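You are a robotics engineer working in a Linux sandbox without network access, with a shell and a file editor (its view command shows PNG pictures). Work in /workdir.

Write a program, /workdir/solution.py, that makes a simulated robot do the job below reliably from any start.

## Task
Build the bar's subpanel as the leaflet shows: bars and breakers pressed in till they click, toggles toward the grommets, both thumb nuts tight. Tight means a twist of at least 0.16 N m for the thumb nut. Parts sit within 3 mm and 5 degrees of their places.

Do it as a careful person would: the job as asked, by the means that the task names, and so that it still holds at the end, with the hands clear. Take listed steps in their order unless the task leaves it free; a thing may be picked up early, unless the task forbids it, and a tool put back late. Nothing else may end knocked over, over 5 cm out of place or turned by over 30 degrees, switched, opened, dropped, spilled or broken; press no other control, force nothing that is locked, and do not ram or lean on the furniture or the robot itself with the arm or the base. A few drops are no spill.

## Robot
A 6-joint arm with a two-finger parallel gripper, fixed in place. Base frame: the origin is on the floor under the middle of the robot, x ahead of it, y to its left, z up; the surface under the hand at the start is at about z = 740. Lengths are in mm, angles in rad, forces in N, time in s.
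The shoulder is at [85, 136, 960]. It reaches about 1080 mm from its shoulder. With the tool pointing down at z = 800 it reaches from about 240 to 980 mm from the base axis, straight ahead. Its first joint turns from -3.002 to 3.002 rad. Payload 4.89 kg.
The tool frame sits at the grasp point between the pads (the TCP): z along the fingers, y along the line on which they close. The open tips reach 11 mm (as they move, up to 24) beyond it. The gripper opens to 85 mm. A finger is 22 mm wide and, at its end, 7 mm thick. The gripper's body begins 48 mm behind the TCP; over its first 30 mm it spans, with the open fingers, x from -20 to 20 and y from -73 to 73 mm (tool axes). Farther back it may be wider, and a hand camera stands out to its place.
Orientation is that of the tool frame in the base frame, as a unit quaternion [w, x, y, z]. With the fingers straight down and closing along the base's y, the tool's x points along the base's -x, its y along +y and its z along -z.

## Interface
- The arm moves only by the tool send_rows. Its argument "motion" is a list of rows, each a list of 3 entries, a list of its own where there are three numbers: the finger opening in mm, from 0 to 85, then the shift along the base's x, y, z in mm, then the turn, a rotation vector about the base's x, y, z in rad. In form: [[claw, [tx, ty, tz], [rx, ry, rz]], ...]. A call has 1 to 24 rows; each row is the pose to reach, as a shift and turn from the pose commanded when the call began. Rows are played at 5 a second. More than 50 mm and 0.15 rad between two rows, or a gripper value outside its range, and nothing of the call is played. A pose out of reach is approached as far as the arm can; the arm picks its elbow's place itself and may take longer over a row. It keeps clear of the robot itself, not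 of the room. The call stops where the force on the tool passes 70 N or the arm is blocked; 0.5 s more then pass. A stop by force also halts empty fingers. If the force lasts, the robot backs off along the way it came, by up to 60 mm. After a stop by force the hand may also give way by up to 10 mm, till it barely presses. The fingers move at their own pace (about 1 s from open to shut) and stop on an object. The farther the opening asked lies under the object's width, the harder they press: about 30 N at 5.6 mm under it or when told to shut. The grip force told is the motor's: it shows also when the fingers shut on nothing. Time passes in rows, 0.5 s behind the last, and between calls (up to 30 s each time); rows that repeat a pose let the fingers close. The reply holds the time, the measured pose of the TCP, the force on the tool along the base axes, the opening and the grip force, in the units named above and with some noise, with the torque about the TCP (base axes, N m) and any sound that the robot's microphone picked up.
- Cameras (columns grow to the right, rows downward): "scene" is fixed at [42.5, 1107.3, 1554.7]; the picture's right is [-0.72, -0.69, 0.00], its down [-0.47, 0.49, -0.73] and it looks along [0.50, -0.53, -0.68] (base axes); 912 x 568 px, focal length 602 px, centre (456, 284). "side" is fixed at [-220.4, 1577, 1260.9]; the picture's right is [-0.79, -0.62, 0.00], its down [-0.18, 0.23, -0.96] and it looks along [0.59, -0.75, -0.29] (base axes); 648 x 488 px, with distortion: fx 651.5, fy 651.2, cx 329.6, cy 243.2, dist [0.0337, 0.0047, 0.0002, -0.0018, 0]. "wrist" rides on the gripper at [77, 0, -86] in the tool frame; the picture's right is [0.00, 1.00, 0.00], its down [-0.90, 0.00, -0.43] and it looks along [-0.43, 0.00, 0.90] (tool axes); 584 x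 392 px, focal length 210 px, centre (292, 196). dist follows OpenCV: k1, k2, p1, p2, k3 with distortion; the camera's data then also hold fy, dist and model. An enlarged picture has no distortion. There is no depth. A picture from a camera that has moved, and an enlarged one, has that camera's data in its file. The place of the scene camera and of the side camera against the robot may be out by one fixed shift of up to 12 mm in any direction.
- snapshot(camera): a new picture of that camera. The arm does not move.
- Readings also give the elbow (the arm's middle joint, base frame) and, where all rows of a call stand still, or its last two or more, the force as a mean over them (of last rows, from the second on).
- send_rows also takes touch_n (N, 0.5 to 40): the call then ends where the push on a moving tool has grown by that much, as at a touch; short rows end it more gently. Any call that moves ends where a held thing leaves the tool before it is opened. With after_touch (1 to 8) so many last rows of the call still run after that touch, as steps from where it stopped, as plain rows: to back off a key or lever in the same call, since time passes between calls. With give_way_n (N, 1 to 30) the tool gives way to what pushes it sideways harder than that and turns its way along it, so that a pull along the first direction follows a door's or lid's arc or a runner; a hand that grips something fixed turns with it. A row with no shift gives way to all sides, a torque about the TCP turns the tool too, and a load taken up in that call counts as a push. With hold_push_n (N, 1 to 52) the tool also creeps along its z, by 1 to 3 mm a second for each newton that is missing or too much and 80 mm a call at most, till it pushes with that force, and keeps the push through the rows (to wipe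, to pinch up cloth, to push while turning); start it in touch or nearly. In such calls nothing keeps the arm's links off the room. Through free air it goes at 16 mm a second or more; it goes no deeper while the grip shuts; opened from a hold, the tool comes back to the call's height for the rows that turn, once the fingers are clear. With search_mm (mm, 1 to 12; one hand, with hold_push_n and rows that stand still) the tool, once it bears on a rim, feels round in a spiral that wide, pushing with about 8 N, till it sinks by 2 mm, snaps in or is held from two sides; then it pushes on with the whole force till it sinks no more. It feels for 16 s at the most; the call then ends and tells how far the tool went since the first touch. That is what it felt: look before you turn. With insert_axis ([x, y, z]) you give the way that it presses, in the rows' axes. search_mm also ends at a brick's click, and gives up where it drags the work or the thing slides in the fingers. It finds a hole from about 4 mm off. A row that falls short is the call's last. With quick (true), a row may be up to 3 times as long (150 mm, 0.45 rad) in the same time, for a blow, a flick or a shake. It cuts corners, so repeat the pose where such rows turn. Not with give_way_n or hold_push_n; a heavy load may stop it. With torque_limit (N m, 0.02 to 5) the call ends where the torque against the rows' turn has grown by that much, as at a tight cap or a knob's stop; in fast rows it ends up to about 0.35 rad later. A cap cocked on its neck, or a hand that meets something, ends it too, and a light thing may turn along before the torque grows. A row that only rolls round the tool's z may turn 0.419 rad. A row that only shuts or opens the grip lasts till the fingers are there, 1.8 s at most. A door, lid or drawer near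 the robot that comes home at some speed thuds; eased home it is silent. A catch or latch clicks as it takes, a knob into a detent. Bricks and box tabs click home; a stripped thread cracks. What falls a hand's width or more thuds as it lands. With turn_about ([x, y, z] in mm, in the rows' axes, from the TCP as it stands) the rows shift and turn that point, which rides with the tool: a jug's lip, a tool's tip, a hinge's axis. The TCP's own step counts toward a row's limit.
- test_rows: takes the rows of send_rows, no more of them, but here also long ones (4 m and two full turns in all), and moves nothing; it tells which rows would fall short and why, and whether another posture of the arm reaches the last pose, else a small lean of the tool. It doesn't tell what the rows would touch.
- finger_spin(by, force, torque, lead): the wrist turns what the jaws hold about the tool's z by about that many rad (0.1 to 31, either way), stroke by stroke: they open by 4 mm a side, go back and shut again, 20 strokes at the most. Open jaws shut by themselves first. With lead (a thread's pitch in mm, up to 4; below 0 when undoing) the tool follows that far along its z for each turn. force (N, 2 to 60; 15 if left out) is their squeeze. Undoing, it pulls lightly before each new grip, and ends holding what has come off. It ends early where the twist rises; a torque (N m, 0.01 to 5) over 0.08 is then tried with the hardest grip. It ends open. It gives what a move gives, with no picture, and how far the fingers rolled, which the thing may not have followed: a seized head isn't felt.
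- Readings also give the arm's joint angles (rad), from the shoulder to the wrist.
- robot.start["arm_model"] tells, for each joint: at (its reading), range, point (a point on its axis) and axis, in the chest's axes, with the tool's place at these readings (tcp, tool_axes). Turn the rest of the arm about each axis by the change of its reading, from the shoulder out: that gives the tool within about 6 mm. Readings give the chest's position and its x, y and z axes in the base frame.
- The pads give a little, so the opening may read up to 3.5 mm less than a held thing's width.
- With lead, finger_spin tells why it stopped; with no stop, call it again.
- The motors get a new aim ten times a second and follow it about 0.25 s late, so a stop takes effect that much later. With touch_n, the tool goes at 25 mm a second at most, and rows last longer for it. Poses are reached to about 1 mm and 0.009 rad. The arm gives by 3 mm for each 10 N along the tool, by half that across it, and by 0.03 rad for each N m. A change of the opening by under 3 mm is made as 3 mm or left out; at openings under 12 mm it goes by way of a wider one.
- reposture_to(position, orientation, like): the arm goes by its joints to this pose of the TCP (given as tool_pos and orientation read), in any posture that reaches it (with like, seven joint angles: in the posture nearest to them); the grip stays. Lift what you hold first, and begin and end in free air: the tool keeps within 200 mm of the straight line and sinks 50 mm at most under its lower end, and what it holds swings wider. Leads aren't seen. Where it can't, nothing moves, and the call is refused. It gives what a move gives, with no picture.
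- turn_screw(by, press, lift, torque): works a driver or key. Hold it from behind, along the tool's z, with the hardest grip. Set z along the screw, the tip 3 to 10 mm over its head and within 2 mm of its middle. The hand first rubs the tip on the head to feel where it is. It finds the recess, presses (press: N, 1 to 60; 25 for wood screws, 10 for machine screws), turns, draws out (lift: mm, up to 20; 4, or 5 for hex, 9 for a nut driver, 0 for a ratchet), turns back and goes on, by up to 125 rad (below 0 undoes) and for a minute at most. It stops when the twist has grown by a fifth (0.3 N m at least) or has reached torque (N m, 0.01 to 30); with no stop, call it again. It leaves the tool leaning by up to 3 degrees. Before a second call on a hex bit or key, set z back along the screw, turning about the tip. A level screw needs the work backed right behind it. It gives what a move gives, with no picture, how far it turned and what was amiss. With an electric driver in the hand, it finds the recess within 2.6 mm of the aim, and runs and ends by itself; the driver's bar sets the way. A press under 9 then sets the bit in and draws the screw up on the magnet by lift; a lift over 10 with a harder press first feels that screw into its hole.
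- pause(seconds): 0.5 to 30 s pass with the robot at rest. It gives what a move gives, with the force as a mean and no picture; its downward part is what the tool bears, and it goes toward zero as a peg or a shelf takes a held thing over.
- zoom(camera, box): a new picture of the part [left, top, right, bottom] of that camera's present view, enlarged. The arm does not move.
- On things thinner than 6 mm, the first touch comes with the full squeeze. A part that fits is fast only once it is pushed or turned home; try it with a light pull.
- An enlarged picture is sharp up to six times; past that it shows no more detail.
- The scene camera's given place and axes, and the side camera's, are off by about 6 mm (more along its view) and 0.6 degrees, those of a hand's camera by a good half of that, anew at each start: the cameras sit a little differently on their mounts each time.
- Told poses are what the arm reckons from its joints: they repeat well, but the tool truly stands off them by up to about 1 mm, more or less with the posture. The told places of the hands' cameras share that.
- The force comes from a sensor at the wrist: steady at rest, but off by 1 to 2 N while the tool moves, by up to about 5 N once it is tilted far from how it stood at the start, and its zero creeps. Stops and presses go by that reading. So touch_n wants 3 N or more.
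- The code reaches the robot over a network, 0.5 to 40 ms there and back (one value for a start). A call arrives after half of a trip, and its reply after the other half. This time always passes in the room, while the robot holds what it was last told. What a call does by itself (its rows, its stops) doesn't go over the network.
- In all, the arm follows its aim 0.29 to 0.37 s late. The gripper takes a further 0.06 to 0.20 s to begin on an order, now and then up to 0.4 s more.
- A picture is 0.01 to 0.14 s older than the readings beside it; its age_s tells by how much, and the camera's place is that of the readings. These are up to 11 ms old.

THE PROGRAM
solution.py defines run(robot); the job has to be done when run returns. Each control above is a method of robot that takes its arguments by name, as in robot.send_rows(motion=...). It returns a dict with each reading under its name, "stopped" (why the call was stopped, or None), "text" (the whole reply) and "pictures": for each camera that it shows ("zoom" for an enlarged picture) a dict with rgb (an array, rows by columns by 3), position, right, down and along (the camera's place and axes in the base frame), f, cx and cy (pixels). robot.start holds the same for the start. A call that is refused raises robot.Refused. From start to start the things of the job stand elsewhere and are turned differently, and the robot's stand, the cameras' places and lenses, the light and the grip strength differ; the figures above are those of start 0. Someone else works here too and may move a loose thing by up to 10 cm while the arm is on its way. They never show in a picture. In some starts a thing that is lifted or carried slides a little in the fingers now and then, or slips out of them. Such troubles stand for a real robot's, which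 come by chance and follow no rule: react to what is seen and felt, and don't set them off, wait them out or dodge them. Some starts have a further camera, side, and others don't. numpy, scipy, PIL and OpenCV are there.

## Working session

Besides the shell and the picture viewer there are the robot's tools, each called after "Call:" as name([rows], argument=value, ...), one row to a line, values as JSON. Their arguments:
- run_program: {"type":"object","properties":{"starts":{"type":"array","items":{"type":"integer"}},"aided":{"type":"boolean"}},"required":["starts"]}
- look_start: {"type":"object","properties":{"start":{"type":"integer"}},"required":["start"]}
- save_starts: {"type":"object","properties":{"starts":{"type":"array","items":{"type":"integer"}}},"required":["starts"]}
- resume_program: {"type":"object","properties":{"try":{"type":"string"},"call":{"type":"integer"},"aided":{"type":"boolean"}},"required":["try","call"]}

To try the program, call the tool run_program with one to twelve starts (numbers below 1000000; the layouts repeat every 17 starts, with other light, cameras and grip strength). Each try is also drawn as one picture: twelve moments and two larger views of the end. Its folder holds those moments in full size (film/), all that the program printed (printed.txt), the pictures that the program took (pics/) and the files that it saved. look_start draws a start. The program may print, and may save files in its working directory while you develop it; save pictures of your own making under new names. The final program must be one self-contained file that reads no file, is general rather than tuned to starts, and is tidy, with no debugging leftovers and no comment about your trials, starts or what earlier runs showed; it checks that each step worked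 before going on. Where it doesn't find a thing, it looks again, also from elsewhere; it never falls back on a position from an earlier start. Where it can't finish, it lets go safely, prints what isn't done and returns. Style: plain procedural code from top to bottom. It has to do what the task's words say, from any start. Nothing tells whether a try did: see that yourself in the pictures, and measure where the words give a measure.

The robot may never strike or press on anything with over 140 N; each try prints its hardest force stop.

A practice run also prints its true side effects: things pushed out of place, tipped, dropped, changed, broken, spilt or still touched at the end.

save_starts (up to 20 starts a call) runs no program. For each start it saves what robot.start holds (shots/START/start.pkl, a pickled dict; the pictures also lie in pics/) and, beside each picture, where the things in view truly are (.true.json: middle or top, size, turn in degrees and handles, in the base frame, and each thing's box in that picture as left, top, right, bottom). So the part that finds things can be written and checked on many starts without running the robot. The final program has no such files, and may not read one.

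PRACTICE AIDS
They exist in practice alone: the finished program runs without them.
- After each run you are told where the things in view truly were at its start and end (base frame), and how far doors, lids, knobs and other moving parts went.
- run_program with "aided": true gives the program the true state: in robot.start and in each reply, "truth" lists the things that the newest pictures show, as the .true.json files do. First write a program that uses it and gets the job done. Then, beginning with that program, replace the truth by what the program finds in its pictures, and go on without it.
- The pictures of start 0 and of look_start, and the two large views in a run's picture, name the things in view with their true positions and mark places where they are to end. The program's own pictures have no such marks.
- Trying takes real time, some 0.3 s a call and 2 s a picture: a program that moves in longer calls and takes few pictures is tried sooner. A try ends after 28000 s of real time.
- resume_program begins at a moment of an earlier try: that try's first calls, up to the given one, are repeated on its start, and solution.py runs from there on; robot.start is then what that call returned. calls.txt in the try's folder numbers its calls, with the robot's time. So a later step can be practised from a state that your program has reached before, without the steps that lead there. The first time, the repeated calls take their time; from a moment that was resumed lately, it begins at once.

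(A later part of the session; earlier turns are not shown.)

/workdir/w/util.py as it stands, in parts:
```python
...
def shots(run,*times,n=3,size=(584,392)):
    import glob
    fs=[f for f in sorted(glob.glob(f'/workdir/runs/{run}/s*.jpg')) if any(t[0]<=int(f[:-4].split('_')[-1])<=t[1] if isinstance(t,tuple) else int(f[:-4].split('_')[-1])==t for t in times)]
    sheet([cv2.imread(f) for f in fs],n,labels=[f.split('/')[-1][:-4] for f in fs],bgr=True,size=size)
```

```bash
cd /workdir; cat src/l_hands.py src/m_fit.py
```

```text
# ---------------------------------------------------------------- taking parts and setting them down


def hover_over(T, gap, load=NO_BOXES):
    """The pose over T at which the hand and its load pass above every loose part."""
    rise = max(30, S.bench + SAFE_HEIGHT - lowest(placed(np.vstack([hand_boxes(gap), load]), T)).min())
    return pulled_in(shifted(T, rise * way_up(T[:3, 1])))


def feel_down(T, force, step):
    """Goes straight toward T till the push has grown by force; tells whether it met something."""
    count = min(24, rows_needed(S.tool, T, step))
    return bool(send(line(S.tool, T, count), touch_n=force)["stopped"])


def push(force):
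    """Bears down with this force for a moment."""
    send([S.tool] * 6, hold_push_n=force, insert_axis=[0, 0, -1])


def set_gap(gap):
    send([S.tool], gap)


def measure_held(view, in_the_open=True):
    """Fits the held part in a picture, and so learns how it sits between the fingers; small changes are the likelier.

    Among its neighbours less of it shows; there only a clear shift counts.
    """
    thing, best = S.held, (0, None)
    was, blockers = S.tool @ thing["in hand"], blockers_of(thing)
    turns = (0, -12, 12, -25, 25, -40, 40) if in_the_open else (0,)
    starts = [(turn, x, 0, z) for turn in turns for x in range(-18, 19, 6) for z in range(-6, 25, 6)]
    starts += [(turn, 0, y, 0) for turn in turns[:3] for y in (-1.5, 1.5)]
    starts.sort(key=lambda s: np.linalg.norm(np.divide(s, [2.5, 1, 1, 1.5])))
    freedom = (5, 1.5, 5, 1, 10, 1) if in_the_open else (5, 1.5, 5, 0, 0, 0)
    for count, (turn, x, y, z) in enumerate(starts):
        start = S.tool @ frame(rot("y", turn), [x, y, z]) @ thing["in hand"]
        T, quality, visible = fit([view], thing["kind"], start, [4, 2.5, 1.5, 0.9, 0.7], freedom, blockers, S.tool[:3, :3])
        best = max(best, (quality * min(1, visible / 0.3) - distance_between(T, was) / (1200 if in_the_open else 150), T), key=lambda f: f[0])
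        if best[0] > (0.8 if count < 50 and in_the_open else 0.66):
            break
    say("held", best[0], step_of(thing["in hand"], inv(S.tool) @ best[1], np.eye(3), KINDS[thing["kind"]]["middle"]), visible)  #D
    shot(view, (thing["kind"], best[1]))  #D
    if best[0] < 0.35:
        raise Trouble("the " + thing["kind"] + " does not sit well in the fingers")
    if in_the_open or distance_between(best[1], was) > 2:
        thing["in hand"] = inv(S.tool) @ best[1]


def held_middle():
    return apply(S.tool @ S.held["in hand"], KINDS[S.held["kind"]]["middle"])


def top_verdict(view, name, T, blockers):
    """1 if the top of a bar or grommet is where the pose has it, -1 if another face is there, 0 if that does not show.

    A bar's top is the face with the screws, a grommet's the one without a groove.
    """
    height = 15 if name == "bar" else 29
    x, y = np.meshgrid(np.arange(-10, 10.1, 0.4), [-5, -1, 0, 1, 5])
    points = apply(T, np.stack([x, y, np.full(x.shape, height)], -1))
    pixels = project(view, points)
    facing = unit(view["pose"][:3, 3] - points[2, 25]) @ T[:3, 2]
    if facing < (0.3 if name == "bar" else 0.5) or not in_picture(view, pixels).all() or hidden(view, points[2], blockers).any():
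        return 0
    green = sample(view["tone"], pixels)[..., 1] ** 2
    middle = green[1:4].mean(0)
    if name == "bar":
        return 1 if np.abs(middle[4:] + middle[:-4] - 2 * middle[2:-2]).mean() > 0.08 * middle.mean() else -1
    return 1 if middle.mean() > 0.92 * green[::4].mean() else -1


def turned_right(view, thing):
    """A bar or grommet looks much alike when it is turned over; gives the one of its poses that suits the view."""
    name, height = thing["kind"], 7.1 if thing["kind"] == "bar" else 14.5
    turns = {"bar": (0, 180), "grommet": (0, 180, 90, -90)}.get(name)
    if not turns:
        return thing["pose"]
    twins = [thing["pose"] @ frame(rot("y", a), height * UP) @ frame(None, -height * UP) for a in turns]
    return max(twins, key=lambda T: top_verdict(view, name, T, blockers_of(thing)))


def check_from_above(move):
    """Goes over the part and measures it there; tells whether it can be taken as planned."""
    thing, kind = move["thing"], KINDS[move["thing"]["kind"]]
    S.spot = middle_of(thing)
    travel(hover_over(thing["pose"] @ move["skew"] @ move["grasp"], move["gap"]), move["gap"])
    view = look(middle_of(thing), kind["radius"] + 22)
    T, quality = refine([view], thing["kind"], thing["pose"], blockers_of(thing), height=0.6)
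    say("take", thing["kind"], move["width"], quality, step_of(thing["pose"], T, np.eye(3), kind["middle"]), "lean", np.degrees(np.arccos(-S.tool[2, 2])), "narrow" * int(move["gap"] < open_gap(move["width"])))  #D
    shot(view, (thing["kind"], T))  #D
    if quality < (LIKELY if thing.pop("doubted", False) or distance_between(T, thing["pose"]) < 4 else 0.54):
        thing.update(pose=None, doubted=True)
        raise Trouble("the " + thing["kind"] + " is not where it was")
    thing["pose"] = T
    twin = turned_right(view, thing)
    if angle_between(T, twin) > 45:
        say("TWIN", T[2, :3], twin[2, :3])  #D
        thing["pose"] = refine([view], thing["kind"], twin, blockers_of(thing), height=3)[0]
        return False
    return room_for((T @ move["skew"] @ move["grasp"])[None], np.array([move["gap"]]), obstacles(thing))[0] > 0.3


def reach_round(target):
    """Lowers the open fingers to the target; where they meet something, they are lifted and tried a little to the side."""
    back = way_up(target[:3, 1])
    for x, y in ((0, 0), (0, 1.5), (0, -1.5), (2.5, 0), (-2.5, 0)):
        T = target @ frame(None, [x, y, 0])
        if x or y:
            say("reach aside", x, y, (S.tool - target)[:3, 3])  #D
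            follow([shifted(S.tool, 4 * back), shifted(T, ((S.tool - T)[:3, 3] @ back + 4) * back)])
        if not feel_down(T, 6, 5) or np.linalg.norm(S.tool[:3, 3] - T[:3, 3]) < 3:
            return settle(T, 0.6)
    raise Trouble("the fingers met something beside the part")


def take(move):
    """Grips the part under the hand and lifts it."""
    thing, width, gap = move["thing"], move["width"], move["gap"]
    gripped = thing["pose"] @ move["skew"]
    target = gripped @ move["grasp"]
    slide(hover_over(target, gap))
    reach_round(target)
    set_gap(0)
    if "down" in move and 2 < S.reply["finger_gap"] - width < 5:
        move["width"] = width = S.reply["finger_gap"]
    thing.update({"in hand": inv(S.tool) @ gripped, "width": width, "refusals": 0, "mishaps": 0})
    S.held = thing
    say("shut", S.reply["finger_gap"], S.reply["finger_force"], S.force)  #D
    if not holds():
        release(gap)
        raise Trouble("the fingers missed the " + thing["kind"])
    slide(raised(S.tool, 10), 5)
    slide(hover_over(target, width, load_boxes()), 15)


def release(gap):
    """Opens the fingers and leaves the part where it is."""
    thing, S.held = S.held, None
    thing["pose"] = S.tool @ thing["in hand"]
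    set_gap(gap)


def draw_back(height):
    slide(raised(S.tool, 12), 6)
    slide(raised(S.tool, height - 12), 20)


def setting_pose(move):
    """The tool pose that sets the held part on the bench, making up as far as there is room for how it has shifted."""
    exact = move["down"] @ inv(S.held["in hand"])
    tools = np.array([exact, *line(exact, move["down"] @ move["grasp"], 4)])
    tools[:, 2, 3] += np.maximum(S.bench - lowest(placed(hand_boxes(move["width"]), tools)).min(1),
                                 lowest(placed(load_boxes(), exact)).min() - lowest(placed(load_boxes(), tools)).min(1))
    for T, room in zip(tools, room_for(tools, np.full(len(tools), open_gap(move["width"])), obstacles(S.held))):
        if room >= 0 and angle_between(T, exact) < 14:
            return T
    raise Trouble("the " + S.held["kind"] + " has shifted too far in the fingers")


def set_down(move):
    """Stands the held part on the bench at the planned pose and draws the hand away."""
    thing, width = move["thing"], move["width"]
    S.spot = move["down"][:3, 3]
    travel(hover_over(move["down"] @ inv(thing["in hand"]), width, load_boxes()))
    careful = thing["mishaps"] < 3
    if careful:
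        measure_held(look(held_middle(), min(KINDS[thing["kind"]]["radius"] + 12, 110)))
    target = setting_pose(move)
    slide(hover_over(target, width, load_boxes()))
    met = feel_down(shifted(target, 4 * UP), 6, 5) or feel_down(shifted(target, -3 * UP), 3, 0.7)
    say("down", met, S.tool[2, 3] - target[2, 3], S.force, S.reply["finger_gap"])  #D
    if careful and S.tool[2, 3] > target[2, 3] + 7:
        raise Trouble("the " + thing["kind"] + " met something before it reached the bench")
    release(open_gap(width))
    thing["pose"] = move["down"]
    draw_back(hover_over(target, S.gap)[2, 3] - target[2, 3])
# ---------------------------------------------------------------- putting parts in their places

FEELING = [(0, 0)] + [(r, a + 30 * (r > 2)) for r, step in ((1.1, 60), (2.2, 36)) for a in range(0, 360, step)]
TWIST = 0.24


def measure_box(view, *without):
    """The enclosure's pose as the hand's camera sees it from here; the arm's reckoning differs a little with its posture."""
    blockers = np.vstack([blockers_of(S.box, S.held, *without), grown(placed(load_boxes(), S.tool), 1)])
    T, quality, visible = fit([view], "enclosure", S.box["pose"], [2.5, 1.6, 1.1, 0.8], (1, 1, 0.5, 0.05, 0.05, 0.15), blockers)
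    say("box", quality, visible, step_of(S.box["pose"], T, S.box["pose"][:3, :3], np.zeros(3)))  #D
    shot(view, ("enclosure", T))  #D
    return T if quality > 0.45 and visible > 0.03 and np.linalg.norm(T[:3, 3] - S.box["pose"][:3, 3]) < 3 else S.box["pose"]


def aim(move, in_the_open=False):
    """The tool pose at which the held part, as it now sits in the fingers, is at its place."""
    view = look([held_middle(), apply(S.box["pose"], move["place"][:3, 3])], np.clip(KINDS[S.held["kind"]]["radius"] + 15, 55, 110))
    measure_held(view, in_the_open)
    home = measure_box(view) @ move["place"] @ inv(S.held["in hand"])
    if room_for(home[None], np.array([move["width"] + 2]), obstacles(S.held))[0] < -1.5:
        raise Trouble("the " + S.held["kind"] + " has shifted too far in the fingers")
    return home


def bring_over(move):
    """Brings the held part to just over its place, and gives the tool pose at which it is home."""
    kind = KINDS[move["thing"]["kind"]]
    travel(raised(S.box["pose"] @ move["place"] @ inv(S.held["in hand"]), kind["hover"]))
    home = aim(move, in_the_open=True)
    slide(raised(home, kind["hover"]))
    if feel_down(shifted(home, kind["entry"] * UP), 6, 5):
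        raise Trouble("the " + move["thing"]["kind"] + " met something over its place")
    home = aim(move)
    settle(shifted(home, kind["entry"] * UP), 0.25)
    return home


def feel_in(move, home):
    """Lowers the held part till it has found its way in, and gives the tool pose at which it is home.

    One that stops too high has slid in the fingers or landed on a rim; from a rim it is lifted and tried a little to the side.
    """
    kind = KINDS[S.held["kind"]]

    def high():
        return ((S.tool - home) @ S.held["in hand"])[2, 3] > kind["seat"]

    for radius, angle in FEELING:
        target = shifted(home, radius * rot("z", angle)[0])
        if radius:
            rise = S.tool[2, 3] - home[2, 3] + 2.5
            follow([raised(S.tool, 2.5), shifted(target, rise * UP)])
        feel_down(shifted(target, -1.5 * UP), 4, 1)
        trace("feel", home)  #D
        if high():
            home = aim(move)
        if high() and kind["push"] > 5:
            push(9)
            push(1.5)
            trace("nudge", home)  #D
        if not high():
            return home
    raise Trouble("the " + S.held["kind"] + " does not go in")


def put_in(move):
    """Puts the held part in its place, pushes it home as far as the grip allows, lets go and looks at it."""
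    thing, kind = move["thing"], KINDS[move["thing"]["kind"]]
    S.spot = apply(S.box["pose"], move["place"][:3, 3])
    home = feel_in(move, bring_over(move))
    if kind["push"] > 5:
        for force in (kind["push"] / 2, kind["push"], kind["push"]):
            if not clicked():
                push(force)
                trace("push", home)  #D
        push(1.5)
        trace("eased", home)  #D
    release(move["width"] + 6)
    thing["pose"] = S.box["pose"] @ move["place"] @ frame(None, max(0, S.tool[2, 3] - home[2, 3]) * UP)
    draw_back(55)
    inspect(thing, move["place"][:3, 3])


def inspect(thing, place):
    """Measures, from where the hand is, how a part sits in the enclosure.

    One picture tells direction better than distance, so a thumb nut is taken to be where the line of sight passes its stud.
    """
    view = look(middle_of(thing), np.clip(KINDS[thing["kind"]]["radius"] + 20, 70, 130))
    to_box = S.box["pose"] @ inv(measure_box(view))
    T, quality, _ = max((fit([view], thing["kind"], shifted(inv(to_box) @ thing["pose"], z * UP), [3, 2, 1.3, 0.9], (3, 3, 5, 3, 3, 3),
                             blockers_of(thing)) for z in (0, -4, 4)), key=lambda f: f[1])
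    shot(view, (thing["kind"], T))  #D
    say("inspect", thing["kind"], quality, apply(inv(S.box["pose"]), (to_box @ T)[:3, 3]), np.degrees(np.arccos(T[2, 2])))  #D
    if quality < 0.55:
        raise Trouble("the " + thing["kind"] + " is not seen in its place")
    thing["pose"] = to_box @ T
    if thing["kind"] == "thumb nut":
        sight, aside = unit(middle_of(thing) - view["pose"][:3, 3]), apply(S.box["pose"], place) - middle_of(thing)
        thing["pose"] = shifted(thing["pose"], sight * np.clip(aside[:2] @ sight[:2] / (sight[:2] @ sight[:2] + 0.01), -6, 6))
        say("on stud", apply(inv(S.box["pose"]), thing["pose"][:3, 3]), sight)  #D


def misfit(thing, place):
    """How far a part is beside its place and above it (mm), and turned out of it (degrees)."""
    T, alike = inv(S.box["pose"]) @ thing["pose"], KINDS[thing["kind"]]["alike"]
    turns = [heading(T[:3, 0])] if alike > 2 else (0, 180)[:alike]
    return np.linalg.norm(T[:2, 3] - place[:2]), T[2, 3] - place[2], min(angle_between(T, rot("z", a)) for a in turns)


def sits_in(thing, place):
    beside, above, turned = misfit(thing, place)
    return beside < 3.5 and -4 < above < KINDS[thing["kind"]]["seat"] + 1.5 and turned < 9


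def pressing_pose(thing):
    """The tool pose in which the lowest edge of the shut finger tips is on the part's spot, with room to push it down."""
    point, roll = apply(thing["pose"], KINDS[thing["kind"]]["spot"]), solve_arm(S.tool)[0][5]
    tools, merits = [], []
    for turn in range(0, 360, 45):
        for axis, lean in [("y", 0)] + [(axis, s * lean) for axis in "xy" for s in (-1, 1) for lean in (4, 8, 13, 20, 28)]:
            R = S.box["pose"][:3, :3] @ rot("z", turn) @ rot(axis, lean) @ DOWN
            edge = -np.sign(np.round(R[2, :2], 2)) * [11, 7]
            tools.append(frame(R, point - R @ [*edge, tip_reach(0)]))
            merits.append(-abs(lean) / 10 - abs(solve_arm(tools[-1])[0][5] - roll) / 20 - 0.1 * (turn % 90 > 0))
    tools, shut, world = np.array(tools), np.zeros(len(tools)), obstacles()
    around = world[room_around(world[:, :3], thing_boxes([thing])) > 2]
    room = np.minimum(room_for(frame(None, 3 * UP) @ tools, shut, world) + 3,
                      room_for(frame(None, -3 * UP) @ tools, shut, around, (0, 14)))
    merits = ease(tools, room, 1.5) + merits
    if merits.max() == -np.inf:
        raise Trouble("there is no room to press the " + thing["kind"])
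    say("pressing", room[merits.argmax()], np.degrees(np.arccos(-tools[merits.argmax()][2, 2])))  #D
    return tools[merits.argmax()]


def press(thing):
    """Presses the part home with the tips of the shut fingers."""
    target = pressing_pose(thing)
    travel(raised(target, 38), 0)
    settle(raised(target, 38), 0.6)
    feel_down(shifted(target, 3 * UP), 5, 5) or feel_down(shifted(target, -4 * UP), 4, 1)
    trace("tips", target)  #D
    for force in (18, 32, 48) if KINDS[thing["kind"]]["clicks"] else (15,):
        if not clicked():
            push(force)
            trace("press", target)  #D
    push(1.5)
    draw_back(50)
    set_gap(70)


def straddle(thing, place):
    """Sets the open fingers round a thumb nut's head, as upright as the arm's reach allows."""
    head = apply(S.box["pose"], [*place[:2], place[2] + max(0, misfit(thing, place)[1]) + 22])
    roll = np.array(np.clip(solve_arm(S.tool)[0][5], -2, 2))
    for lean in np.arange(0, 12, 0.5):
        z = rot("z", outward(head)) @ rot("y", -lean) @ -UP
        target = tool_poses(head + 5.5 * UP + z * (3.5 - 0.3 * lean - tip_reach(24)), z, roll)
        if reachable(np.array([target, shifted(target, -8 * UP)]), 1).all():
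            break
    travel(raised(target, 30), 38)
    if feel_down(target, 5, 4):
        raise Trouble("the fingers met something beside the thumb nut")
    settle(target, 0.4)
    say("straddle lean", lean); S.target = target  #D


def spin(by, twist=TWIST):
    """Turns what is between the fingers; tells whether it took the full twist."""
    reply = note(S.robot.finger_spin(by=by, force=15, torque=twist, lead=np.sign(by)))
    S.gap = reply["finger_gap"]
    say("spin", by, S.tool[:3, 3] - S.target[:3, 3], "rolled", reply.get("fingers rolled"), reply.get("strokes"), "F", S.force, "M", reply["moment"], "gap", S.gap, reply["stopped"])  #D
    return "rose to the torque" in str(reply["stopped"])


def run_down():
    """Spins the thumb nut down its thread, with the hand kept over it; tells whether it took the twist twice running."""
    over = S.tool
    for _ in range(5):
        if spin(12.5):
            return spin(1.5)
        over = shifted(over, -S.reply.get("fingers rolled", 0) / (2 * np.pi) * UP)
        set_gap(38)
        settle(over, 0.6)
    return False


def tighten(thing, place):
    """Tightens a thumb nut; one that binds on the way is backed off and started again."""
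    bound = False
    for _ in range(4):
        if not sits_in(thing, place):
            raise Trouble("the thumb nut has left its stud")
        straddle(thing, place)
        start = S.tool
        if bound:
            spin(-5.0, 2 * TWIST)
        bound = run_down()
        thing["pose"] = shifted(thing["pose"], min(0, S.tool[2, 3] - start[2, 3]) * UP)
        set_gap(38)
        draw_back(40)
        thing["refusals"] *= not bound
        inspect(thing, place)
        if bound and misfit(thing, place)[1] < 2.5:
            return
    raise Trouble("the thumb nut does not run down")


def secure(thing, place):
    """Presses or tightens a part that sits in its place, and makes sure that it is home."""
    kind = KINDS[thing["kind"]]
    S.spot = middle_of(thing)
    thing["refusals"] = thing.get("refusals", 0) + 1
    if thing["kind"] == "thumb nut":
        tighten(thing, place)
    elif (not clicked() if kind["clicks"] else misfit(thing, place)[1] > 1.5) and kind["spot"]:
        press(thing)
        inspect(thing, place)
    for neighbour in reversed(S.latched):
        if kind["clicks"] and S.pops and not clicked():
            press(neighbour)
    beside, above, turned = misfit(thing, place)
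    say("SECURE", thing["kind"], beside, above, turned, clicked())  #D
    if kind["clicks"] and not clicked():
        raise Trouble("the " + thing["kind"] + " did not click")
    if not kind["clicks"] and (beside > 2.5 or above > 2.5 or turned > 4):
        raise Trouble("the " + thing["kind"] + " does not sit home")
    thing["placed"] = True
    if kind["clicks"]:
        solids = kind["solids"] + [*place, 0, 0, 0, 0, 0]
        KINDS["enclosure"].update(solids=np.vstack([KINDS["enclosure"]["solids"], solids]), looks={})
        S.things, S.latched = others(thing), S.latched + [thing]
```

```bash
cd /workdir; cat src/n_again.py src/o_job.py; cat w/dbg.py
```

```text
# ---------------------------------------------------------------- finding a part that has fallen or been moved


def tilts():
    """Rotations that turn a part's six faces, and directions spread evenly between them, upward."""
    k = np.arange(56) + 0.5
    heights, angles = 1 - k / 28, k * np.pi * (3 - np.sqrt(5)) + S.chance.uniform(0, 2 * np.pi)
    faces = [rot("x", a) for a in (0, 90, 180, 270)] + [rot("y", 90), rot("y", -90)]
    return faces + [rot("y", -np.degrees(np.arccos(z))) @ rot("z", np.degrees(a)) for z, a in zip(heights, angles)]


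def climb(views, name, T, step, blockers):
    """Turns and shifts the pose, in ever smaller steps, to where the kind suits the views best."""
    kind = KINDS[name]
    grid = np.stack(np.meshgrid(*[(-1, 0, 1)] * 3), -1).reshape(-1, 3)
    shifts = np.stack(np.meshgrid(*[np.arange(-2, 3)] * 3), -1).reshape(-1, 3) * 0.6
    for size in step * np.array([1, 1, 0.7, 0.5, 0.35]):
        middle = apply(T, kind["middle"])
        poses = [frame(R, middle) @ shifted(T, -middle) for R in Rotation.from_rotvec(grid * 1.5 * size / kind["radius"]).as_matrix()]
        scores = np.mean([likeness(v, name, poses, shifts * size, size, blockers, False) for v in views], 0)
        k, m = np.unravel_index(scores.argmax(), scores.shape)
        T = shifted(poses[k], shifts[m] * size)
    return T


def guesses_askew(views, name, centre, reach, blockers):
    """Rough poses of the kind, a few for each face that may be up, with its middle within reach of the centre's plumb line.

    Each view scores each turn on a level grid; a cell in space takes the scores of the points that it hides in the views.
    """
    kind = KINDS[name]
    step = np.clip(kind["radius"] / 7, 3.5, 12)
    cells = np.vstack([square(reach, step) + [*centre[:2], S.bench + z] for z in np.arange(6, 98, step)])
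    cells = cells[room_around(cells, without_pins(blockers)) > 1]
    grids = [np.unique(np.rint((on_level(v, project(v, cells), centre[2]) - centre) / step), axis=0, return_inverse=True) for v in views]
    guesses = []
    for k, R in enumerate(tilts()):
        poses = [frame(rot("z", a) @ R, centre) @ frame(None, -kind["middle"]) for a in range(0, 360, 15)]
        scores = sum(likeness(v, name, poses, points * step, step, alone=False)[:, cell.ravel()]
                     for v, (points, cell) in zip(views, grids))
        best = scores.max(0)
        while best.max() > 0 and len(guesses) < 12 * (k + 1):
            m = best.argmax()
            guesses.append((best[m], shifted(poses[scores[:, m].argmax()], cells[m] - centre), cells[m]))
            best[np.abs(cells - cells[m]).max(1) < 2.5 * step] = 0
    poses = np.array([T for _, T, _ in sorted(guesses, key=lambda g: -g[0])])
    own = boxes_of(kind["solids"], frame())
    gaps = np.minimum(least_gaps(poses, own, without_pins(blockers), 30), lowest(placed(own, poses)).min(1) - S.bench)
    poses = poses[(gaps > -1.5 * step - 3) & (gaps < 1.5 * step + 12)]
    merits = [np.mean([likeness(v, name, [T], square(step, step), step, blockers, False).max() for v in views]) for T in poses]
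    poses = poses[np.argsort(merits)[::-1]]
    faces = np.hstack([poses[:, 2, :3], -poses[:, 2, :3]]).argmax(1)
    return [T for face in range(6) for T in poses[faces == face][:5]]


def search_askew(views, name, centre, reach, blockers):
    """Exact poses of the kind, turned any way, with how well they suit the views."""
    step = np.clip(KINDS[name]["radius"] / 7, 3.5, 12)
    return [refine(views, name, climb(views, name, T, step, blockers), blockers, 6, 10)
            for T in guesses_askew(views, name, centre, reach, blockers)]


def look_round(spot, margin):
    """Enlarged pictures of a spot from above and from two more sides."""
    views = []
    for turn, slants in ((0, (13, 26, 40, 52)), (110, (22, 10, 35, 50)), (-110, (22, 10, 35, 50))):
        facings = [outward(spot) + share * turn for share in (1, 0.7, 0.35)]
        if any(go_look(spot, distance, facings, slants) for distance in (370, 450, 560)):
            views.append(look(spot, margin))
    return views


def lost_things():
    return [t for t in S.things if t["pose"] is None]


def overview(before=None):
    """The work seen from high above, or from the same place as before, with the poses that the things are thought to have."""
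    middle = S.box["pose"][:3, 3]
    set_gap(85)
    if before:
        travel(before["tool"])
        settle(before["tool"], 0.5)
    else:
        across = heading(S.box["pose"][:3, 1])
        across += 180 * round((outward(middle) - across) / 180)
        if not any(go_look(middle, distance, [across, outward(middle)]) for distance in (440, 520, 620)):
            raise Trouble("the enclosure cannot be seen from above")
    return dict(look(middle, 220), things=[(t, t["pose"]) for t in S.things])


def changed_spots(before, after, radius):
    """The spots at which two overviews differ though no known move explains it, the plainest first."""
    ground = ground_grid(S.box["pose"][:3, 3], 400, 1.5) + 40 * UP
    pixels = project(after, ground)
    old, new = sample(before["tone"], project(before, ground)), sample(after["tone"], pixels)
    shown = in_picture(after, pixels)
    old *= np.median((new / old)[shown], 0)
    change = np.maximum(ndimage.minimum_filter(old, (3, 3, 1)) - new, new - ndimage.maximum_filter(old, (3, 3, 1))).max(2)
    change = ramp(change, 0.02, 0.12) * shown
    moved = [dict(t, pose=T) for t, was in before["things"] if t["pose"] is None or np.abs(t["pose"] - was).max() > 3
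             for T in (was, t["pose"])]
    explained = grown(thing_boxes(moved), 8)
    change *= [~hidden(after, row, explained) for row in on_level(after, pixels, S.bench)]
    score = ndimage.gaussian_filter(change, 0.3 * radius)
    peaks = (score == ndimage.maximum_filter(score, int(radius) | 1)) & (score > 0.05)
    say("changed", [(apply(inv(S.box["pose"]), p)[:2], s) for s, p in sorted(zip(score[peaks], ground[peaks]), key=lambda f: -f[0])[:4]])  #D
    shot(dict(rgb=np.hstack([(new ** 2).clip(0, 1), np.dstack([change] * 3)]).__mul__(255).astype(np.uint8)))  #D
    return list(ground[peaks][np.argsort(-score[peaks])])


def seek_closely(name, centre, place):
    """Poses of a part of the kind that may lie turned any way round a point, or at its place, with how well they suit."""
    radius, blockers = KINDS[name]["radius"], blockers_of()
    views = look_round(centre, min(1.5 * radius + 25, 190))
    if not views:
        return []
    found = [refine(views, name, S.box["pose"] @ frame(None, place), blockers, 6, 10)]
    for reach in (0.55 * radius + 6, 0.25 * radius, 0.1 * radius):
        found += search_askew(views, name, centre, reach, blockers)
        found = sorted((f for f in found if not overlaps(dict(kind=name, pose=f[0]), blockers)), key=lambda f: -f[1])
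        say("closely", name, apply(inv(S.box["pose"]), centre), [(q, apply(inv(S.box["pose"]) @ T, KINDS[name]["middle"]), np.degrees(np.arccos(T[2, 2]))) for T, q in found[:2]])  #D
        if found and found[0][1] > SURE:
            break
    for v in views: shot(v, (name, found[0][0] if found else None))  #D
    return found


def seek(thing, views, place, before):
    """Searches for a missing part: as it usually rests in the views, and then turned any way where something has changed."""
    name, kind = thing["kind"], KINDS[thing["kind"]]
    resting_ones = sightings(views, name, 1, blockers_of(), kind["usual"] + kind["unusual"])[:1]
    found = [(t["pose"], t["quality"] + 0.04) for t in resting_ones]
    say("seek", name, [(t["quality"], apply(inv(S.box["pose"]), middle_of(t))) for t in resting_ones])  #D
    if not found or found[0][1] < 0.72:
        spots = changed_spots(before, overview(before), kind["radius"])[:2] if before else []
        spots += [np.array([*middle_of(t)[:2], S.bench + 40]) for t in resting_ones]
        for k, spot in enumerate(spots):
            if all(np.linalg.norm(spot - earlier) > 0.4 * kind["radius"] for earlier in spots[:k]):
                found += seek_closely(name, spot, place)
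            if max((quality for _, quality in found), default=0) > SURE + 0.04:
                break
    T, quality = max(found, key=lambda f: f[1], default=(None, 0))
    if quality > 0.49:
        thing["pose"] = T
        S.clutter = S.clutter[(point_gaps(S.clutter[:, :3], thing_boxes([thing])).min(1) > 12) | (S.clutter[:, 3] > 20)]


def over_enclosure(thing):
    return (np.abs(apply(inv(S.box["pose"]), middle_of(thing))[:2]) < [116, 81]).all()


def recheck(thing, views):
    """Fits a loose part anew; one that no longer suits the views counts as missing."""
    blockers = blockers_of(thing)
    height, tilt, least = (6, 10, SURE) if over_enclosure(thing) else (1.5, 0.5, LIKELY)
    views = best_views(views, middle_of(thing), 0.7 * KINDS[thing["kind"]]["radius"], blockers, 2)
    if views:
        T, quality = refine(views, thing["kind"], thing["pose"], blockers, height, tilt)
        say("recheck", thing["kind"], quality)  #D
        thing["pose"] = T if quality > least else None


def examine(spot, place, before):
    """Checks the loose parts round a spot, and searches for those that are missing."""
    spot = np.array([*spot[:2], S.bench + 30])
    views = look_round(spot, 150)
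    for thing in S.things:
        if not thing["placed"] and thing["pose"] is not None and np.linalg.norm((middle_of(thing) - spot)[:2]) < 150:
            recheck(thing, views)
    for thing in lost_things():
        seek(thing, views, place, before)


def look_again(spot, place, before):
    """Looks round the spot; a part that is still missing is sought all over the bench."""
    examine(spot, place, before)
    for tile in sorted(apply(S.box["pose"], [(x, y, 0) for x, y in NEAR_TILES + FAR_TILES]), key=lambda p: np.linalg.norm(p - spot)):
        if not lost_things():
            return
        if any(go_look(tile, distance, [outward(tile)]) for distance in (440, 520, 620)):
            view, name = look(tile, 170), lost_things()[0]["kind"]
            for guess in sightings([view], name, 1, blockers_of(), KINDS[name]["usual"] + KINDS[name]["unusual"])[:1]:
                examine(middle_of(guess), place, None)
    if lost_things():
        raise Trouble("the " + lost_things()[0]["kind"] + " is nowhere to be seen")
# ---------------------------------------------------------------- the job


def put_aside():
    """Sets the held part down on a free spot, in any rest that the grip allows."""
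    thing = S.held
    thing["mishaps"] += 1
    picks = [dict(thing=thing, grasp=inv(thing["in hand"]), width=thing["width"], merit=0)]
    for shunned in (S.spot, None):
        for rest in rests_from(thing, S.tool @ thing["in hand"]):
            moves = settings_for(thing, picks, rest, obstacles(thing), shunned)
            if moves:
                return set_down(moves[0])
    raise Trouble("there is no room to set down the " + thing["kind"])


def after_slip():
    """A part that slipped is lost, unless the fingers have caught it again in some other way."""
    thing, S.spot = S.held, held_middle()
    reply = note(S.robot.pause(seconds=1))
    say("after slip", reply["finger_gap"], reply["finger_force"], S.force)  #D
    if reply["finger_gap"] > 2.5 and reply["finger_force"] > 5:
        thing.update(width=reply["finger_gap"], mishaps=3)
        if lowest(placed(load_boxes(), S.tool)).min() > S.bench + 30:
            return
        release(open_gap(thing["width"]))
    thing["pose"], S.held = None, None


def free_hand():
    """Lifts the hand clear and empties it."""
    if S.held is not None and not holds():
        after_slip()
    clear = hover_over(S.tool, S.reply["finger_gap"], load_boxes())
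    arrives(line(S.tool, clear, rows_needed(S.tool, clear, 12)))
    if S.held is not None:
        spot = S.spot
        put_aside()
        S.spot = spot


def next_move(loose, place):
    """The next move toward getting one of the loose parts to the place; what has fallen into the enclosure comes first."""
    strays = [t for t in others(S.box) if not t["placed"] and over_enclosure(t)]
    for thing in strays:
        if not any(thing is other for other in loose):
            for move in moves_away(thing, S.box["pose"][:3, 3]):
                return move
            raise Trouble("the " + thing["kind"] + " cannot be got out of the enclosure")
    return plan(strays or loose, place)


def do_step(name, place):
    """Gets one part to its place. After any trouble the hand is emptied and the things near by are looked at anew."""
    troubles, troubled, before, S.snaps, S.pops = 0, False, None, 0, 0
    for _ in range(30):
        S.variety = 0.5 * (troubles > 1)
        try:
            if troubled:
                free_hand()
                look_again(S.spot, place, before)
                troubled = False
            before = before or overview()
            loose = [t for t in S.things if t["kind"] == name and not t["placed"]][:1 if name == "bar" else None]
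            for thing in loose:
                if sits_in(thing, place) and thing.get("refusals", 0) < 2:
                    return secure(thing, place)
            move = next_move(loose, place)
            if check_from_above(move):
                take(move)
                if "down" in move:
                    set_down(move)
                else:
                    put_in(move)
        except (Trouble, ValueError, S.robot.Refused) as trouble:
            if isinstance(trouble, ValueError): say("VALUEERROR", __import__("traceback").format_exc())  #D
            say("TROUBLE", trouble, S.tool[:3, 3], apply(inv(S.box["pose"]), S.tool[:3, 3]), "gap", S.reply["finger_gap"], str(S.reply["stopped"])[:48])  #D
            troubles, troubled = troubles + 1 + 3 * troubled * bool(lost_things()), True
            if troubles > 10:
                raise
    raise Trouble("the " + name + " did not get to its place")


def withdraw():
    """Lets go of anything that is still held and takes the hand up, clear of the work."""
    for _ in range(4):
        try:
            free_hand()
            slide(raised(S.tool, max(0, S.bench + 220 - S.tool[2, 3])))
            return
        except (Trouble, S.robot.Refused):
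            continue


def run(robot):
    begin(robot)
    done = 0
    try:
        survey()
        save_state()  #D
        for name, place in STEPS:
            do_step(name, place)
            done += 1
    except (Trouble, ValueError, robot.Refused) as trouble:
        print("Stopped:", trouble)
        print("Not done:", ", ".join(name for name, _ in STEPS[done:]))
    withdraw()
    if done == len(STEPS):
        print("The subpanel is built.")
    say("END", done, "MB", __import__("resource").getrusage(0).ru_maxrss // 1024, "cpu", time.process_time())  #D
import pickle, time
T0 = time.time()


def say(*words):
    def short(w):
        if isinstance(w, (np.ndarray, list, tuple)): return "(" + " ".join(short(x) for x in w) + ")"
        return f"{w:.2f}".rstrip("0").rstrip(".") if isinstance(w, (float, np.floating)) else str(w)
    with open("log.txt", "a") as f: print(f"{S.reply['t']:.0f}s", *map(short, words), file=f)


def step_of(A, B, axes, middle):
    return np.round(np.concatenate([axes.T @ (apply(B, middle) - apply(A, middle)), np.degrees(axes.T @ turn_of(B[:3, :3] @ A[:3, :3].T))]), 1)


SHOTS = [0]


def shot(view, *fits):
    im = view["rgb"].copy()
    for name, T in fits:
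        if T is None: continue
        sc = view["f"] / np.linalg.norm(view["pose"][:3, 3] - T[:3, 3])
        P = seen_edges(KINDS[name]["solids"], apply(inv(T), view["pose"][:3, 3]), T[2, :3], 7 / sc)[0]
        for u in project(view, apply(T, P)):
            if abs(u).max() < 5000: cv2.circle(im, tuple(np.round(u * 16).astype(int).tolist()), 10, (0, 255, 0), -1, cv2.LINE_AA, 4)
    SHOTS[0] += 1
    cv2.imwrite(f"s{SHOTS[0]:03d}_{S.reply['t']:.0f}.jpg", im[..., ::-1])


def save_state(name="state.pkl"):
    pickle.dump(dict(things=S.things, boards=S.boards, clutter=S.clutter, hull=S.free_bench, err=S.camera_error, gap=S.gap, shift=S.camera_shift, mount=S.mount), open(name, "wb"))


def trace(tag, home):
    r = S.reply
    say(tag, "dz", S.tool[2, 3] - home[2, 3], "dxy", S.tool[:2, 3] - home[:2, 3], "F", S.force, "gap", r["finger_gap"], str(r["stopped"])[:42])
```

```bash
cd /workdir; awk '{t=$1+0} t>=860 && t<=1130' runs/025_start124/log.txt | cut -c1-220; cat w/util.py
```

```text
865s shut 71.9 31.4 (2.11 -0.08 -0.14)
872s held 0.88 (-0.1 -0.1 -1.1 0.1 0.3 -0.2) 1
876s TROUBLE the yellow breaker slipped out of the fingers (445.3 -534.7 804.4) (279.69 19.82 63.77) gap 48.4 stopped in row 10: the held thing left the tool;
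878s after slip 48.4 31.6 (0.4 -1.85 5.54)
886s down True 38.39 (1.2 -0.4 -0.7) 48.4
912s recheck blue breaker 0.7
916s take yellow breaker 43.4 0.83 (0.4 0.9 -0.4 -0.1 0.1 -13.6) lean 0.41 
921s shut 44.1 30.9 (0.87 0.18 0.22)
927s held 0.9 (-0.2 0.3 0.6 0.1 -0.1 -0.1) 0.94
927s box 0.85 0.33 (0.1 0.1 -0.2 -0 0 0)
930s TROUBLE the yellow breaker met something over its place (695.4 -515.6 877.5) (29.63 0.21 136.86) gap 44.1 stopped in row 7: the force on the tool changed 
939s held 0.89 (0.2 0.1 -0.1 -0.2 0 -0.2) 0.95
946s down True -0.61 (1.2 -0.1 0.3) 44.1
963s recheck thumb nut 0.56
968s take yellow breaker 43.4 0.82 (-0.7 0.2 -0.3 -0.1 -0.2 -0.4) lean 0.34 
973s shut 44.1 31.3 (1.09 0.14 0.59)
983s held 0.93 (-0.8 -0.2 0.2 -0 0.1 -0.1) 0.95
983s box 0.82 0.33 (0.4 -0.1 -0.1 -0 0 0)
988s held 0.92 (0.7 0.5 -0.7 -0 -0 0) 0.68
988s box 0.82 0.43 (0.3 0.3 0.1 -0 0 0)
995s feel dz 0.89 dxy (-0.25 0.56) F (-0.7 0.3 -0.2) gap 44.1 stopped in row 18: the force on the tool c
997s HEARD snap
997s push dz -0.21 dxy (-0.45 0.36) F (-2.49 2.91 12.49) gap 44.1 None
999s eased dz -0.21 dxy (-0.45 0.36) F (-2.14 0.37 2.54) gap 44.1 None
1003s box 0.84 0.5 (0.2 0.1 0.1 -0 0 0)
1003s inspect yellow breaker 0.87 (25.59 0.46 13.45) 1.28
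1003s SECURE yellow breaker 0.5 1.85 1.36 True
1018s take blue breaker 71.7 0.7 (-0.1 0.6 -0.2 0.1 -0.2 -0.3) lean 37.98 
1025s shut 71.9 32 (0.32 0.24 0.8)
1035s held 0.88 (-0.1 0.2 -0.6 0 0.4 -0.1) 1
1042s down True -0.35 (0.5 0 -0.6) 71.9
1049s take blue breaker 43.4 0.83 (-0.2 0.2 -0.3 -0.1 0.1 -0.2) lean 0.16 
1054s shut 44.1 31.3 (0.49 0.19 0.58)
1060s held 0.86 (-0.2 -0.1 0.3 0.1 -0.1 -0.2) 0.95
1060s box 0.76 0.37 (0.1 -0 -0.1 -0 0 0)
1063s TROUBLE the blue breaker met something over its place (670.5 -515.5 877.1) (54.53 0.16 136.46) gap 44.1 stopped in row 6: the force on the tool changed 
1068s held 0.89 (-0.5 0.1 0.3 -0.1 0.1 0.1) 0.94
1075s down True -1 (0.9 0.8 -0.4) 44.1
1113s take blue breaker 43.4 0.81 (0.6 -0.1 -0.2 -0.1 -0.3 0.3) lean 0.36 
1118s shut 44.1 31.7 (1.12 0.47 1.06)
1124s held 0.79 (-0.4 -0.2 0.2 0 0.1 0.1) 0.9
1124s box 0.71 0.54 (0.1 0 0.1 -0 0 0)
1130s held 0.76 (0.1 0.1 0.8 -0 -0 -0) 0.88
1130s box 0.78 0.48 (0.3 -0 0.4 -0 0 0)
import cv2,numpy as np,pickle
def sheet(ims,n,f='/workdir/w/a.png',size=(584,392),labels=None,bgr=False):
    out=[]
    for i,im in enumerate(ims):
        im=np.ascontiguousarray(im if bgr else im[:,:,::-1]).astype(np.uint8)
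        if size: im=cv2.resize(im,size,interpolation=cv2.INTER_AREA)
        cv2.putText(im,str(labels[i] if labels is not None else i),(5,20),0,.6,(0,0,255),2);out.append(im)
    while len(out)%n: out.append(out[0]*0)
    cv2.imwrite(f,np.vstack([np.hstack(out[k:k+n]) for k in range(0,len(out),n)]))
def shots(run,*times,n=3,size=(584,392)):
    import glob
    fs=[f for f in sorted(glob.glob(f'/workdir/runs/{run}/s*.jpg')) if any(t[0]<=int(f[:-4].split('_')[-1])<=t[1] if isinstance(t,tuple) else int(f[:-4].split('_')[-1])==t for t in times)]
    sheet([cv2.imread(f) for f in fs],n,labels=[f.split('/')[-1][:-4] for f in fs],bgr=True,size=size)
```

```bash
cd /workdir; awk '{t=$1+0} t>=540 && t<=660' runs/025_start131/log.txt | cut -c1-220; grep -n nudge runs/025_start131/log.txt | cut -c1-200
```

```text
547s feel dz 2.3 dxy (0.33 -0.11) F (0.4 0.1 -2.2) gap 43.9 stopped in row 18: the force on the tool c
549s HEARD snap
549s push dz 0.8 dxy (-0.57 -0.11) F (-2.88 2.93 12.12) gap 43.9 None
550s eased dz 0.8 dxy (-0.57 -0.01) F (-0.52 0.66 0.98) gap 43.9 None
555s box 0.81 0.47 (0.4 0.1 -0 -0 0 -0)
555s inspect main breaker 0.86 (-63.81 -0.03 12.59) 0.43
555s SECURE main breaker 0.32 0.99 0.44 True
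573s take red breaker 43.4 0.9 (0.5 -0.5 -0 -0 -0 -0.1) lean 30.26 
577s reach aside 0 1.5 (-0.01 -0.03 8.89)
580s reach aside 0 -1.5 (-0.91 -0.83 8.79)
582s reach aside 2.5 0 (1.39 1.07 9.09)
585s reach aside -2.5 0 (1.39 -0.93 9.89)
588s TROUBLE the fingers met something beside the part (904.1 -120 779.5) (379.38 -89.37 40.27) gap 54.4 stopped in row 3: the force on the tool changed 
604s recheck red breaker 0.12
604s seek red breaker ((0.76 (323 -112.76 11.43)))
609s take red breaker 71.7 0.83 (1.7 -1.5 -0.3 0 -0 0.2) lean 37.15 
617s shut 72.1 37 (-0.63 -0.37 0.18)
625s held 0.93 (-0.4 -0.8 -0.8 0.1 0.7 -0.1) 0.95
632s down True -0.13 (-1.3 0.3 -0.3) 72.1
645s take red breaker 43.4 0.82 (0.3 -1.2 -0.3 0.1 -0 0.2) lean 0 
654s shut 43.9 36.7 (-0.94 -0.05 -0.08)
218:1249s nudge dz 23.68 dxy (0.05 0.36) F (-0.88 0.39 2.84) gap 16 None
222:1256s nudge dz 23.73 dxy (0.79 0.03) F (-0.53 0.89 2.52) gap 16 None
226:1263s nudge dz 23.61 dxy (0.56 -0.73) F (-1.29 1.3 2.75) gap 16 None
230:1270s nudge dz 23.51 dxy (-0.13 -1.33) F (-1.04 0.98 2.33) gap 16 None
234:1277s nudge dz 23.75 dxy (-0.9 -0.27) F (0.86 -0.73 2.82) gap 16 None
238:1284s nudge dz 23.96 dxy (-0.57 0.62) F (2.37 -2.77 2.16) gap 16 None
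256:1340s nudge dz 24.03 dxy (0.46 -0.13) F (-0.96 1 2.31) gap 16 None
260:1347s nudge dz 24.06 dxy (0.9 0.53) F (-0.9 0.05 2.59) gap 16 None
```

```bash
cd /workdir/w; python3 -c "
import util
util.shots('025_start124',927,983,988,1060,1124,1130,n=4,size=(438,294))"; cd ..; ls runs/025_start124 | grep -v jpg; awk '{t=$1+0} t>=560 && t<=860' runs/025_start124/log.txt | cut -c1-200 | grep -E "inspect|held|box|feel|eased|TROUB"; awk '{t=$1+0} t>=1130 && t<=1260' runs/025_start124/log.txt | cut -c1-200 | grep -E "inspect|held|box|feel|eased|TROUB"
```

```text
calls.txt
film
film.png
log.txt
pics
printed.txt
solution.py
state.pkl
633s held 0.91 (-0.9 0.2 0.1 0 -3.1 0) 1
633s box 0.69 0.44 (0.3 0 0.2 0 -0 -0)
636s held 0.81 (-0.1 0.1 0.2 0 -0 -0) 0.97
636s box 0.8 0.28 (0.6 -0.1 0.3 0 -0 -0)
643s feel dz 2.01 dxy (0.17 0.08) F (1.1 0.4 0.8) gap 53.9 stopped in row 16: the force on the tool c
650s eased dz 2.01 dxy (0.17 0.28) F (1.3 0.3 2.23) gap 53.9 None
654s box 0.67 0.47 (0.3 -0.1 0.2 0 -0 -0)
654s inspect bar 0.86 (50.19 60.07 35.88) 0.99
672s box 0.76 0.49 (0.4 0.1 0.2 0 -0 0)
672s inspect bar 0.95 (48.57 59.89 32.01) 1.86
702s held 0.79 (-0.3 -0.3 0.1 0.1 -1.1 0.2) 0.67
729s held 0.84 (-0.2 0.1 3.5 -0.1 -0.6 -0.1) 0.91
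729s box 0.71 0.41 (0.4 -0 -0.3 0 0 -0)
733s held 0.93 (-0 0 -0.1 -0 0 0) 0.88
733s box 0.71 0.46 (0.3 0 0.1 -0 0 -0)
741s feel dz 1.87 dxy (-0.23 0.31) F (0.7 0.6 -1.7) gap 44.1 stopped in row 18: the force on the tool c
746s eased dz -1.33 dxy (0.37 0.11) F (-0.68 3.82 4.95) gap 44.1 None
750s box 0.78 0.46 (0.5 0.1 0.1 -0 0 0)
750s inspect main breaker 0.85 (-63.8 -0.17 12.49) 0.5
774s held 0.83 (0.1 0.4 0.1 0.1 0 0.1) 0.94
774s box 0.74 0.44 (-0.1 0 -0.1 0 0 -0)
779s held 0.9 (0.2 -0.1 -0.6 -0 0 0) 0.69
779s box 0.78 0.42 (0.3 0.1 0.1 -0 0 -0)
786s feel dz 0.23 dxy (-0.13 -0.27) F (1.2 0.3 2) gap 44.1 None
792s eased dz -1.77 dxy (-0.23 0.03) F (-0.14 0.88 6.5) gap 44.1 None
796s box 0.79 0.53 (0.4 0.1 0.2 0 0 -0)
796s inspect red breaker 0.85 (-25.33 -0.1 11.82) 0.24
823s held 0.8 (-0 0.2 0.2 -0.1 -0.3 0.1) 0.89
823s box 0.7 0.45 (0.1 0.2 0.1 -0 -0 0)
827s held 0.78 (-0.4 0.3 0.9 -0 -0 -0) 0.89
827s box 0.82 0.37 (0.4 0 0.3 0 0 0)
835s feel dz 1.3 dxy (0.24 0.2) F (0.2 0.1 0.4) gap 44.1 stopped in row 18: the force on the tool c
840s eased dz -2 dxy (0.24 0) F (1.65 -1.86 5.68) gap 44.1 None
844s box 0.84 0.43 (0.4 -0.1 0.4 0 0 0)
844s inspect blue breaker 0.79 (-0.17 -0.13 12.39) 0.83
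1130s held 0.76 (0.1 0.1 0.8 -0 -0 -0) 0.88
1130s box 0.78 0.48 (0.3 -0 0.4 -0 0 0)
1137s feel dz 0.8 dxy (0.19 -0.46) F (1.1 0.7 0.6) gap 44.1 stopped in row 18: the force on the tool c
1143s eased dz -1.8 dxy (0.39 -0.16) F (1.88 3.56 5.87) gap 44.1 None
1148s box 0.83 0.49 (0.5 0 0.5 0 0 0)
1148s inspect blue breaker 0.79 (50.55 -0.23 12.02) 0.87
1179s held 0.93 (-0.2 0.7 -0.3 0.2 0.4 0) 0.77
1213s held 0.83 (-0.6 0.3 0.8 0.3 -0.4 0) 0.95
1213s box 0.8 0.35 (-0 0.3 -0.1 -0 0 0)
1218s held 0.86 (0.4 0.2 -0.9 0 0 -0) 0.69
1218s box 0.84 0.34 (0.3 0.2 0.1 -0 0 -0)
1226s feel dz 0.63 dxy (-0.06 -0.16) F (1.4 0.4 2.7) gap 44.1 None
1231s eased dz -3.07 dxy (0.34 -0.06) F (-0.08 1.38 5.18) gap 44.1 None
1235s box 0.89 0.41 (0.2 0.3 0.3 -0 -0 0)
1235s inspect red breaker 0.81 (75.93 -0.05 13.79) 0.63
```

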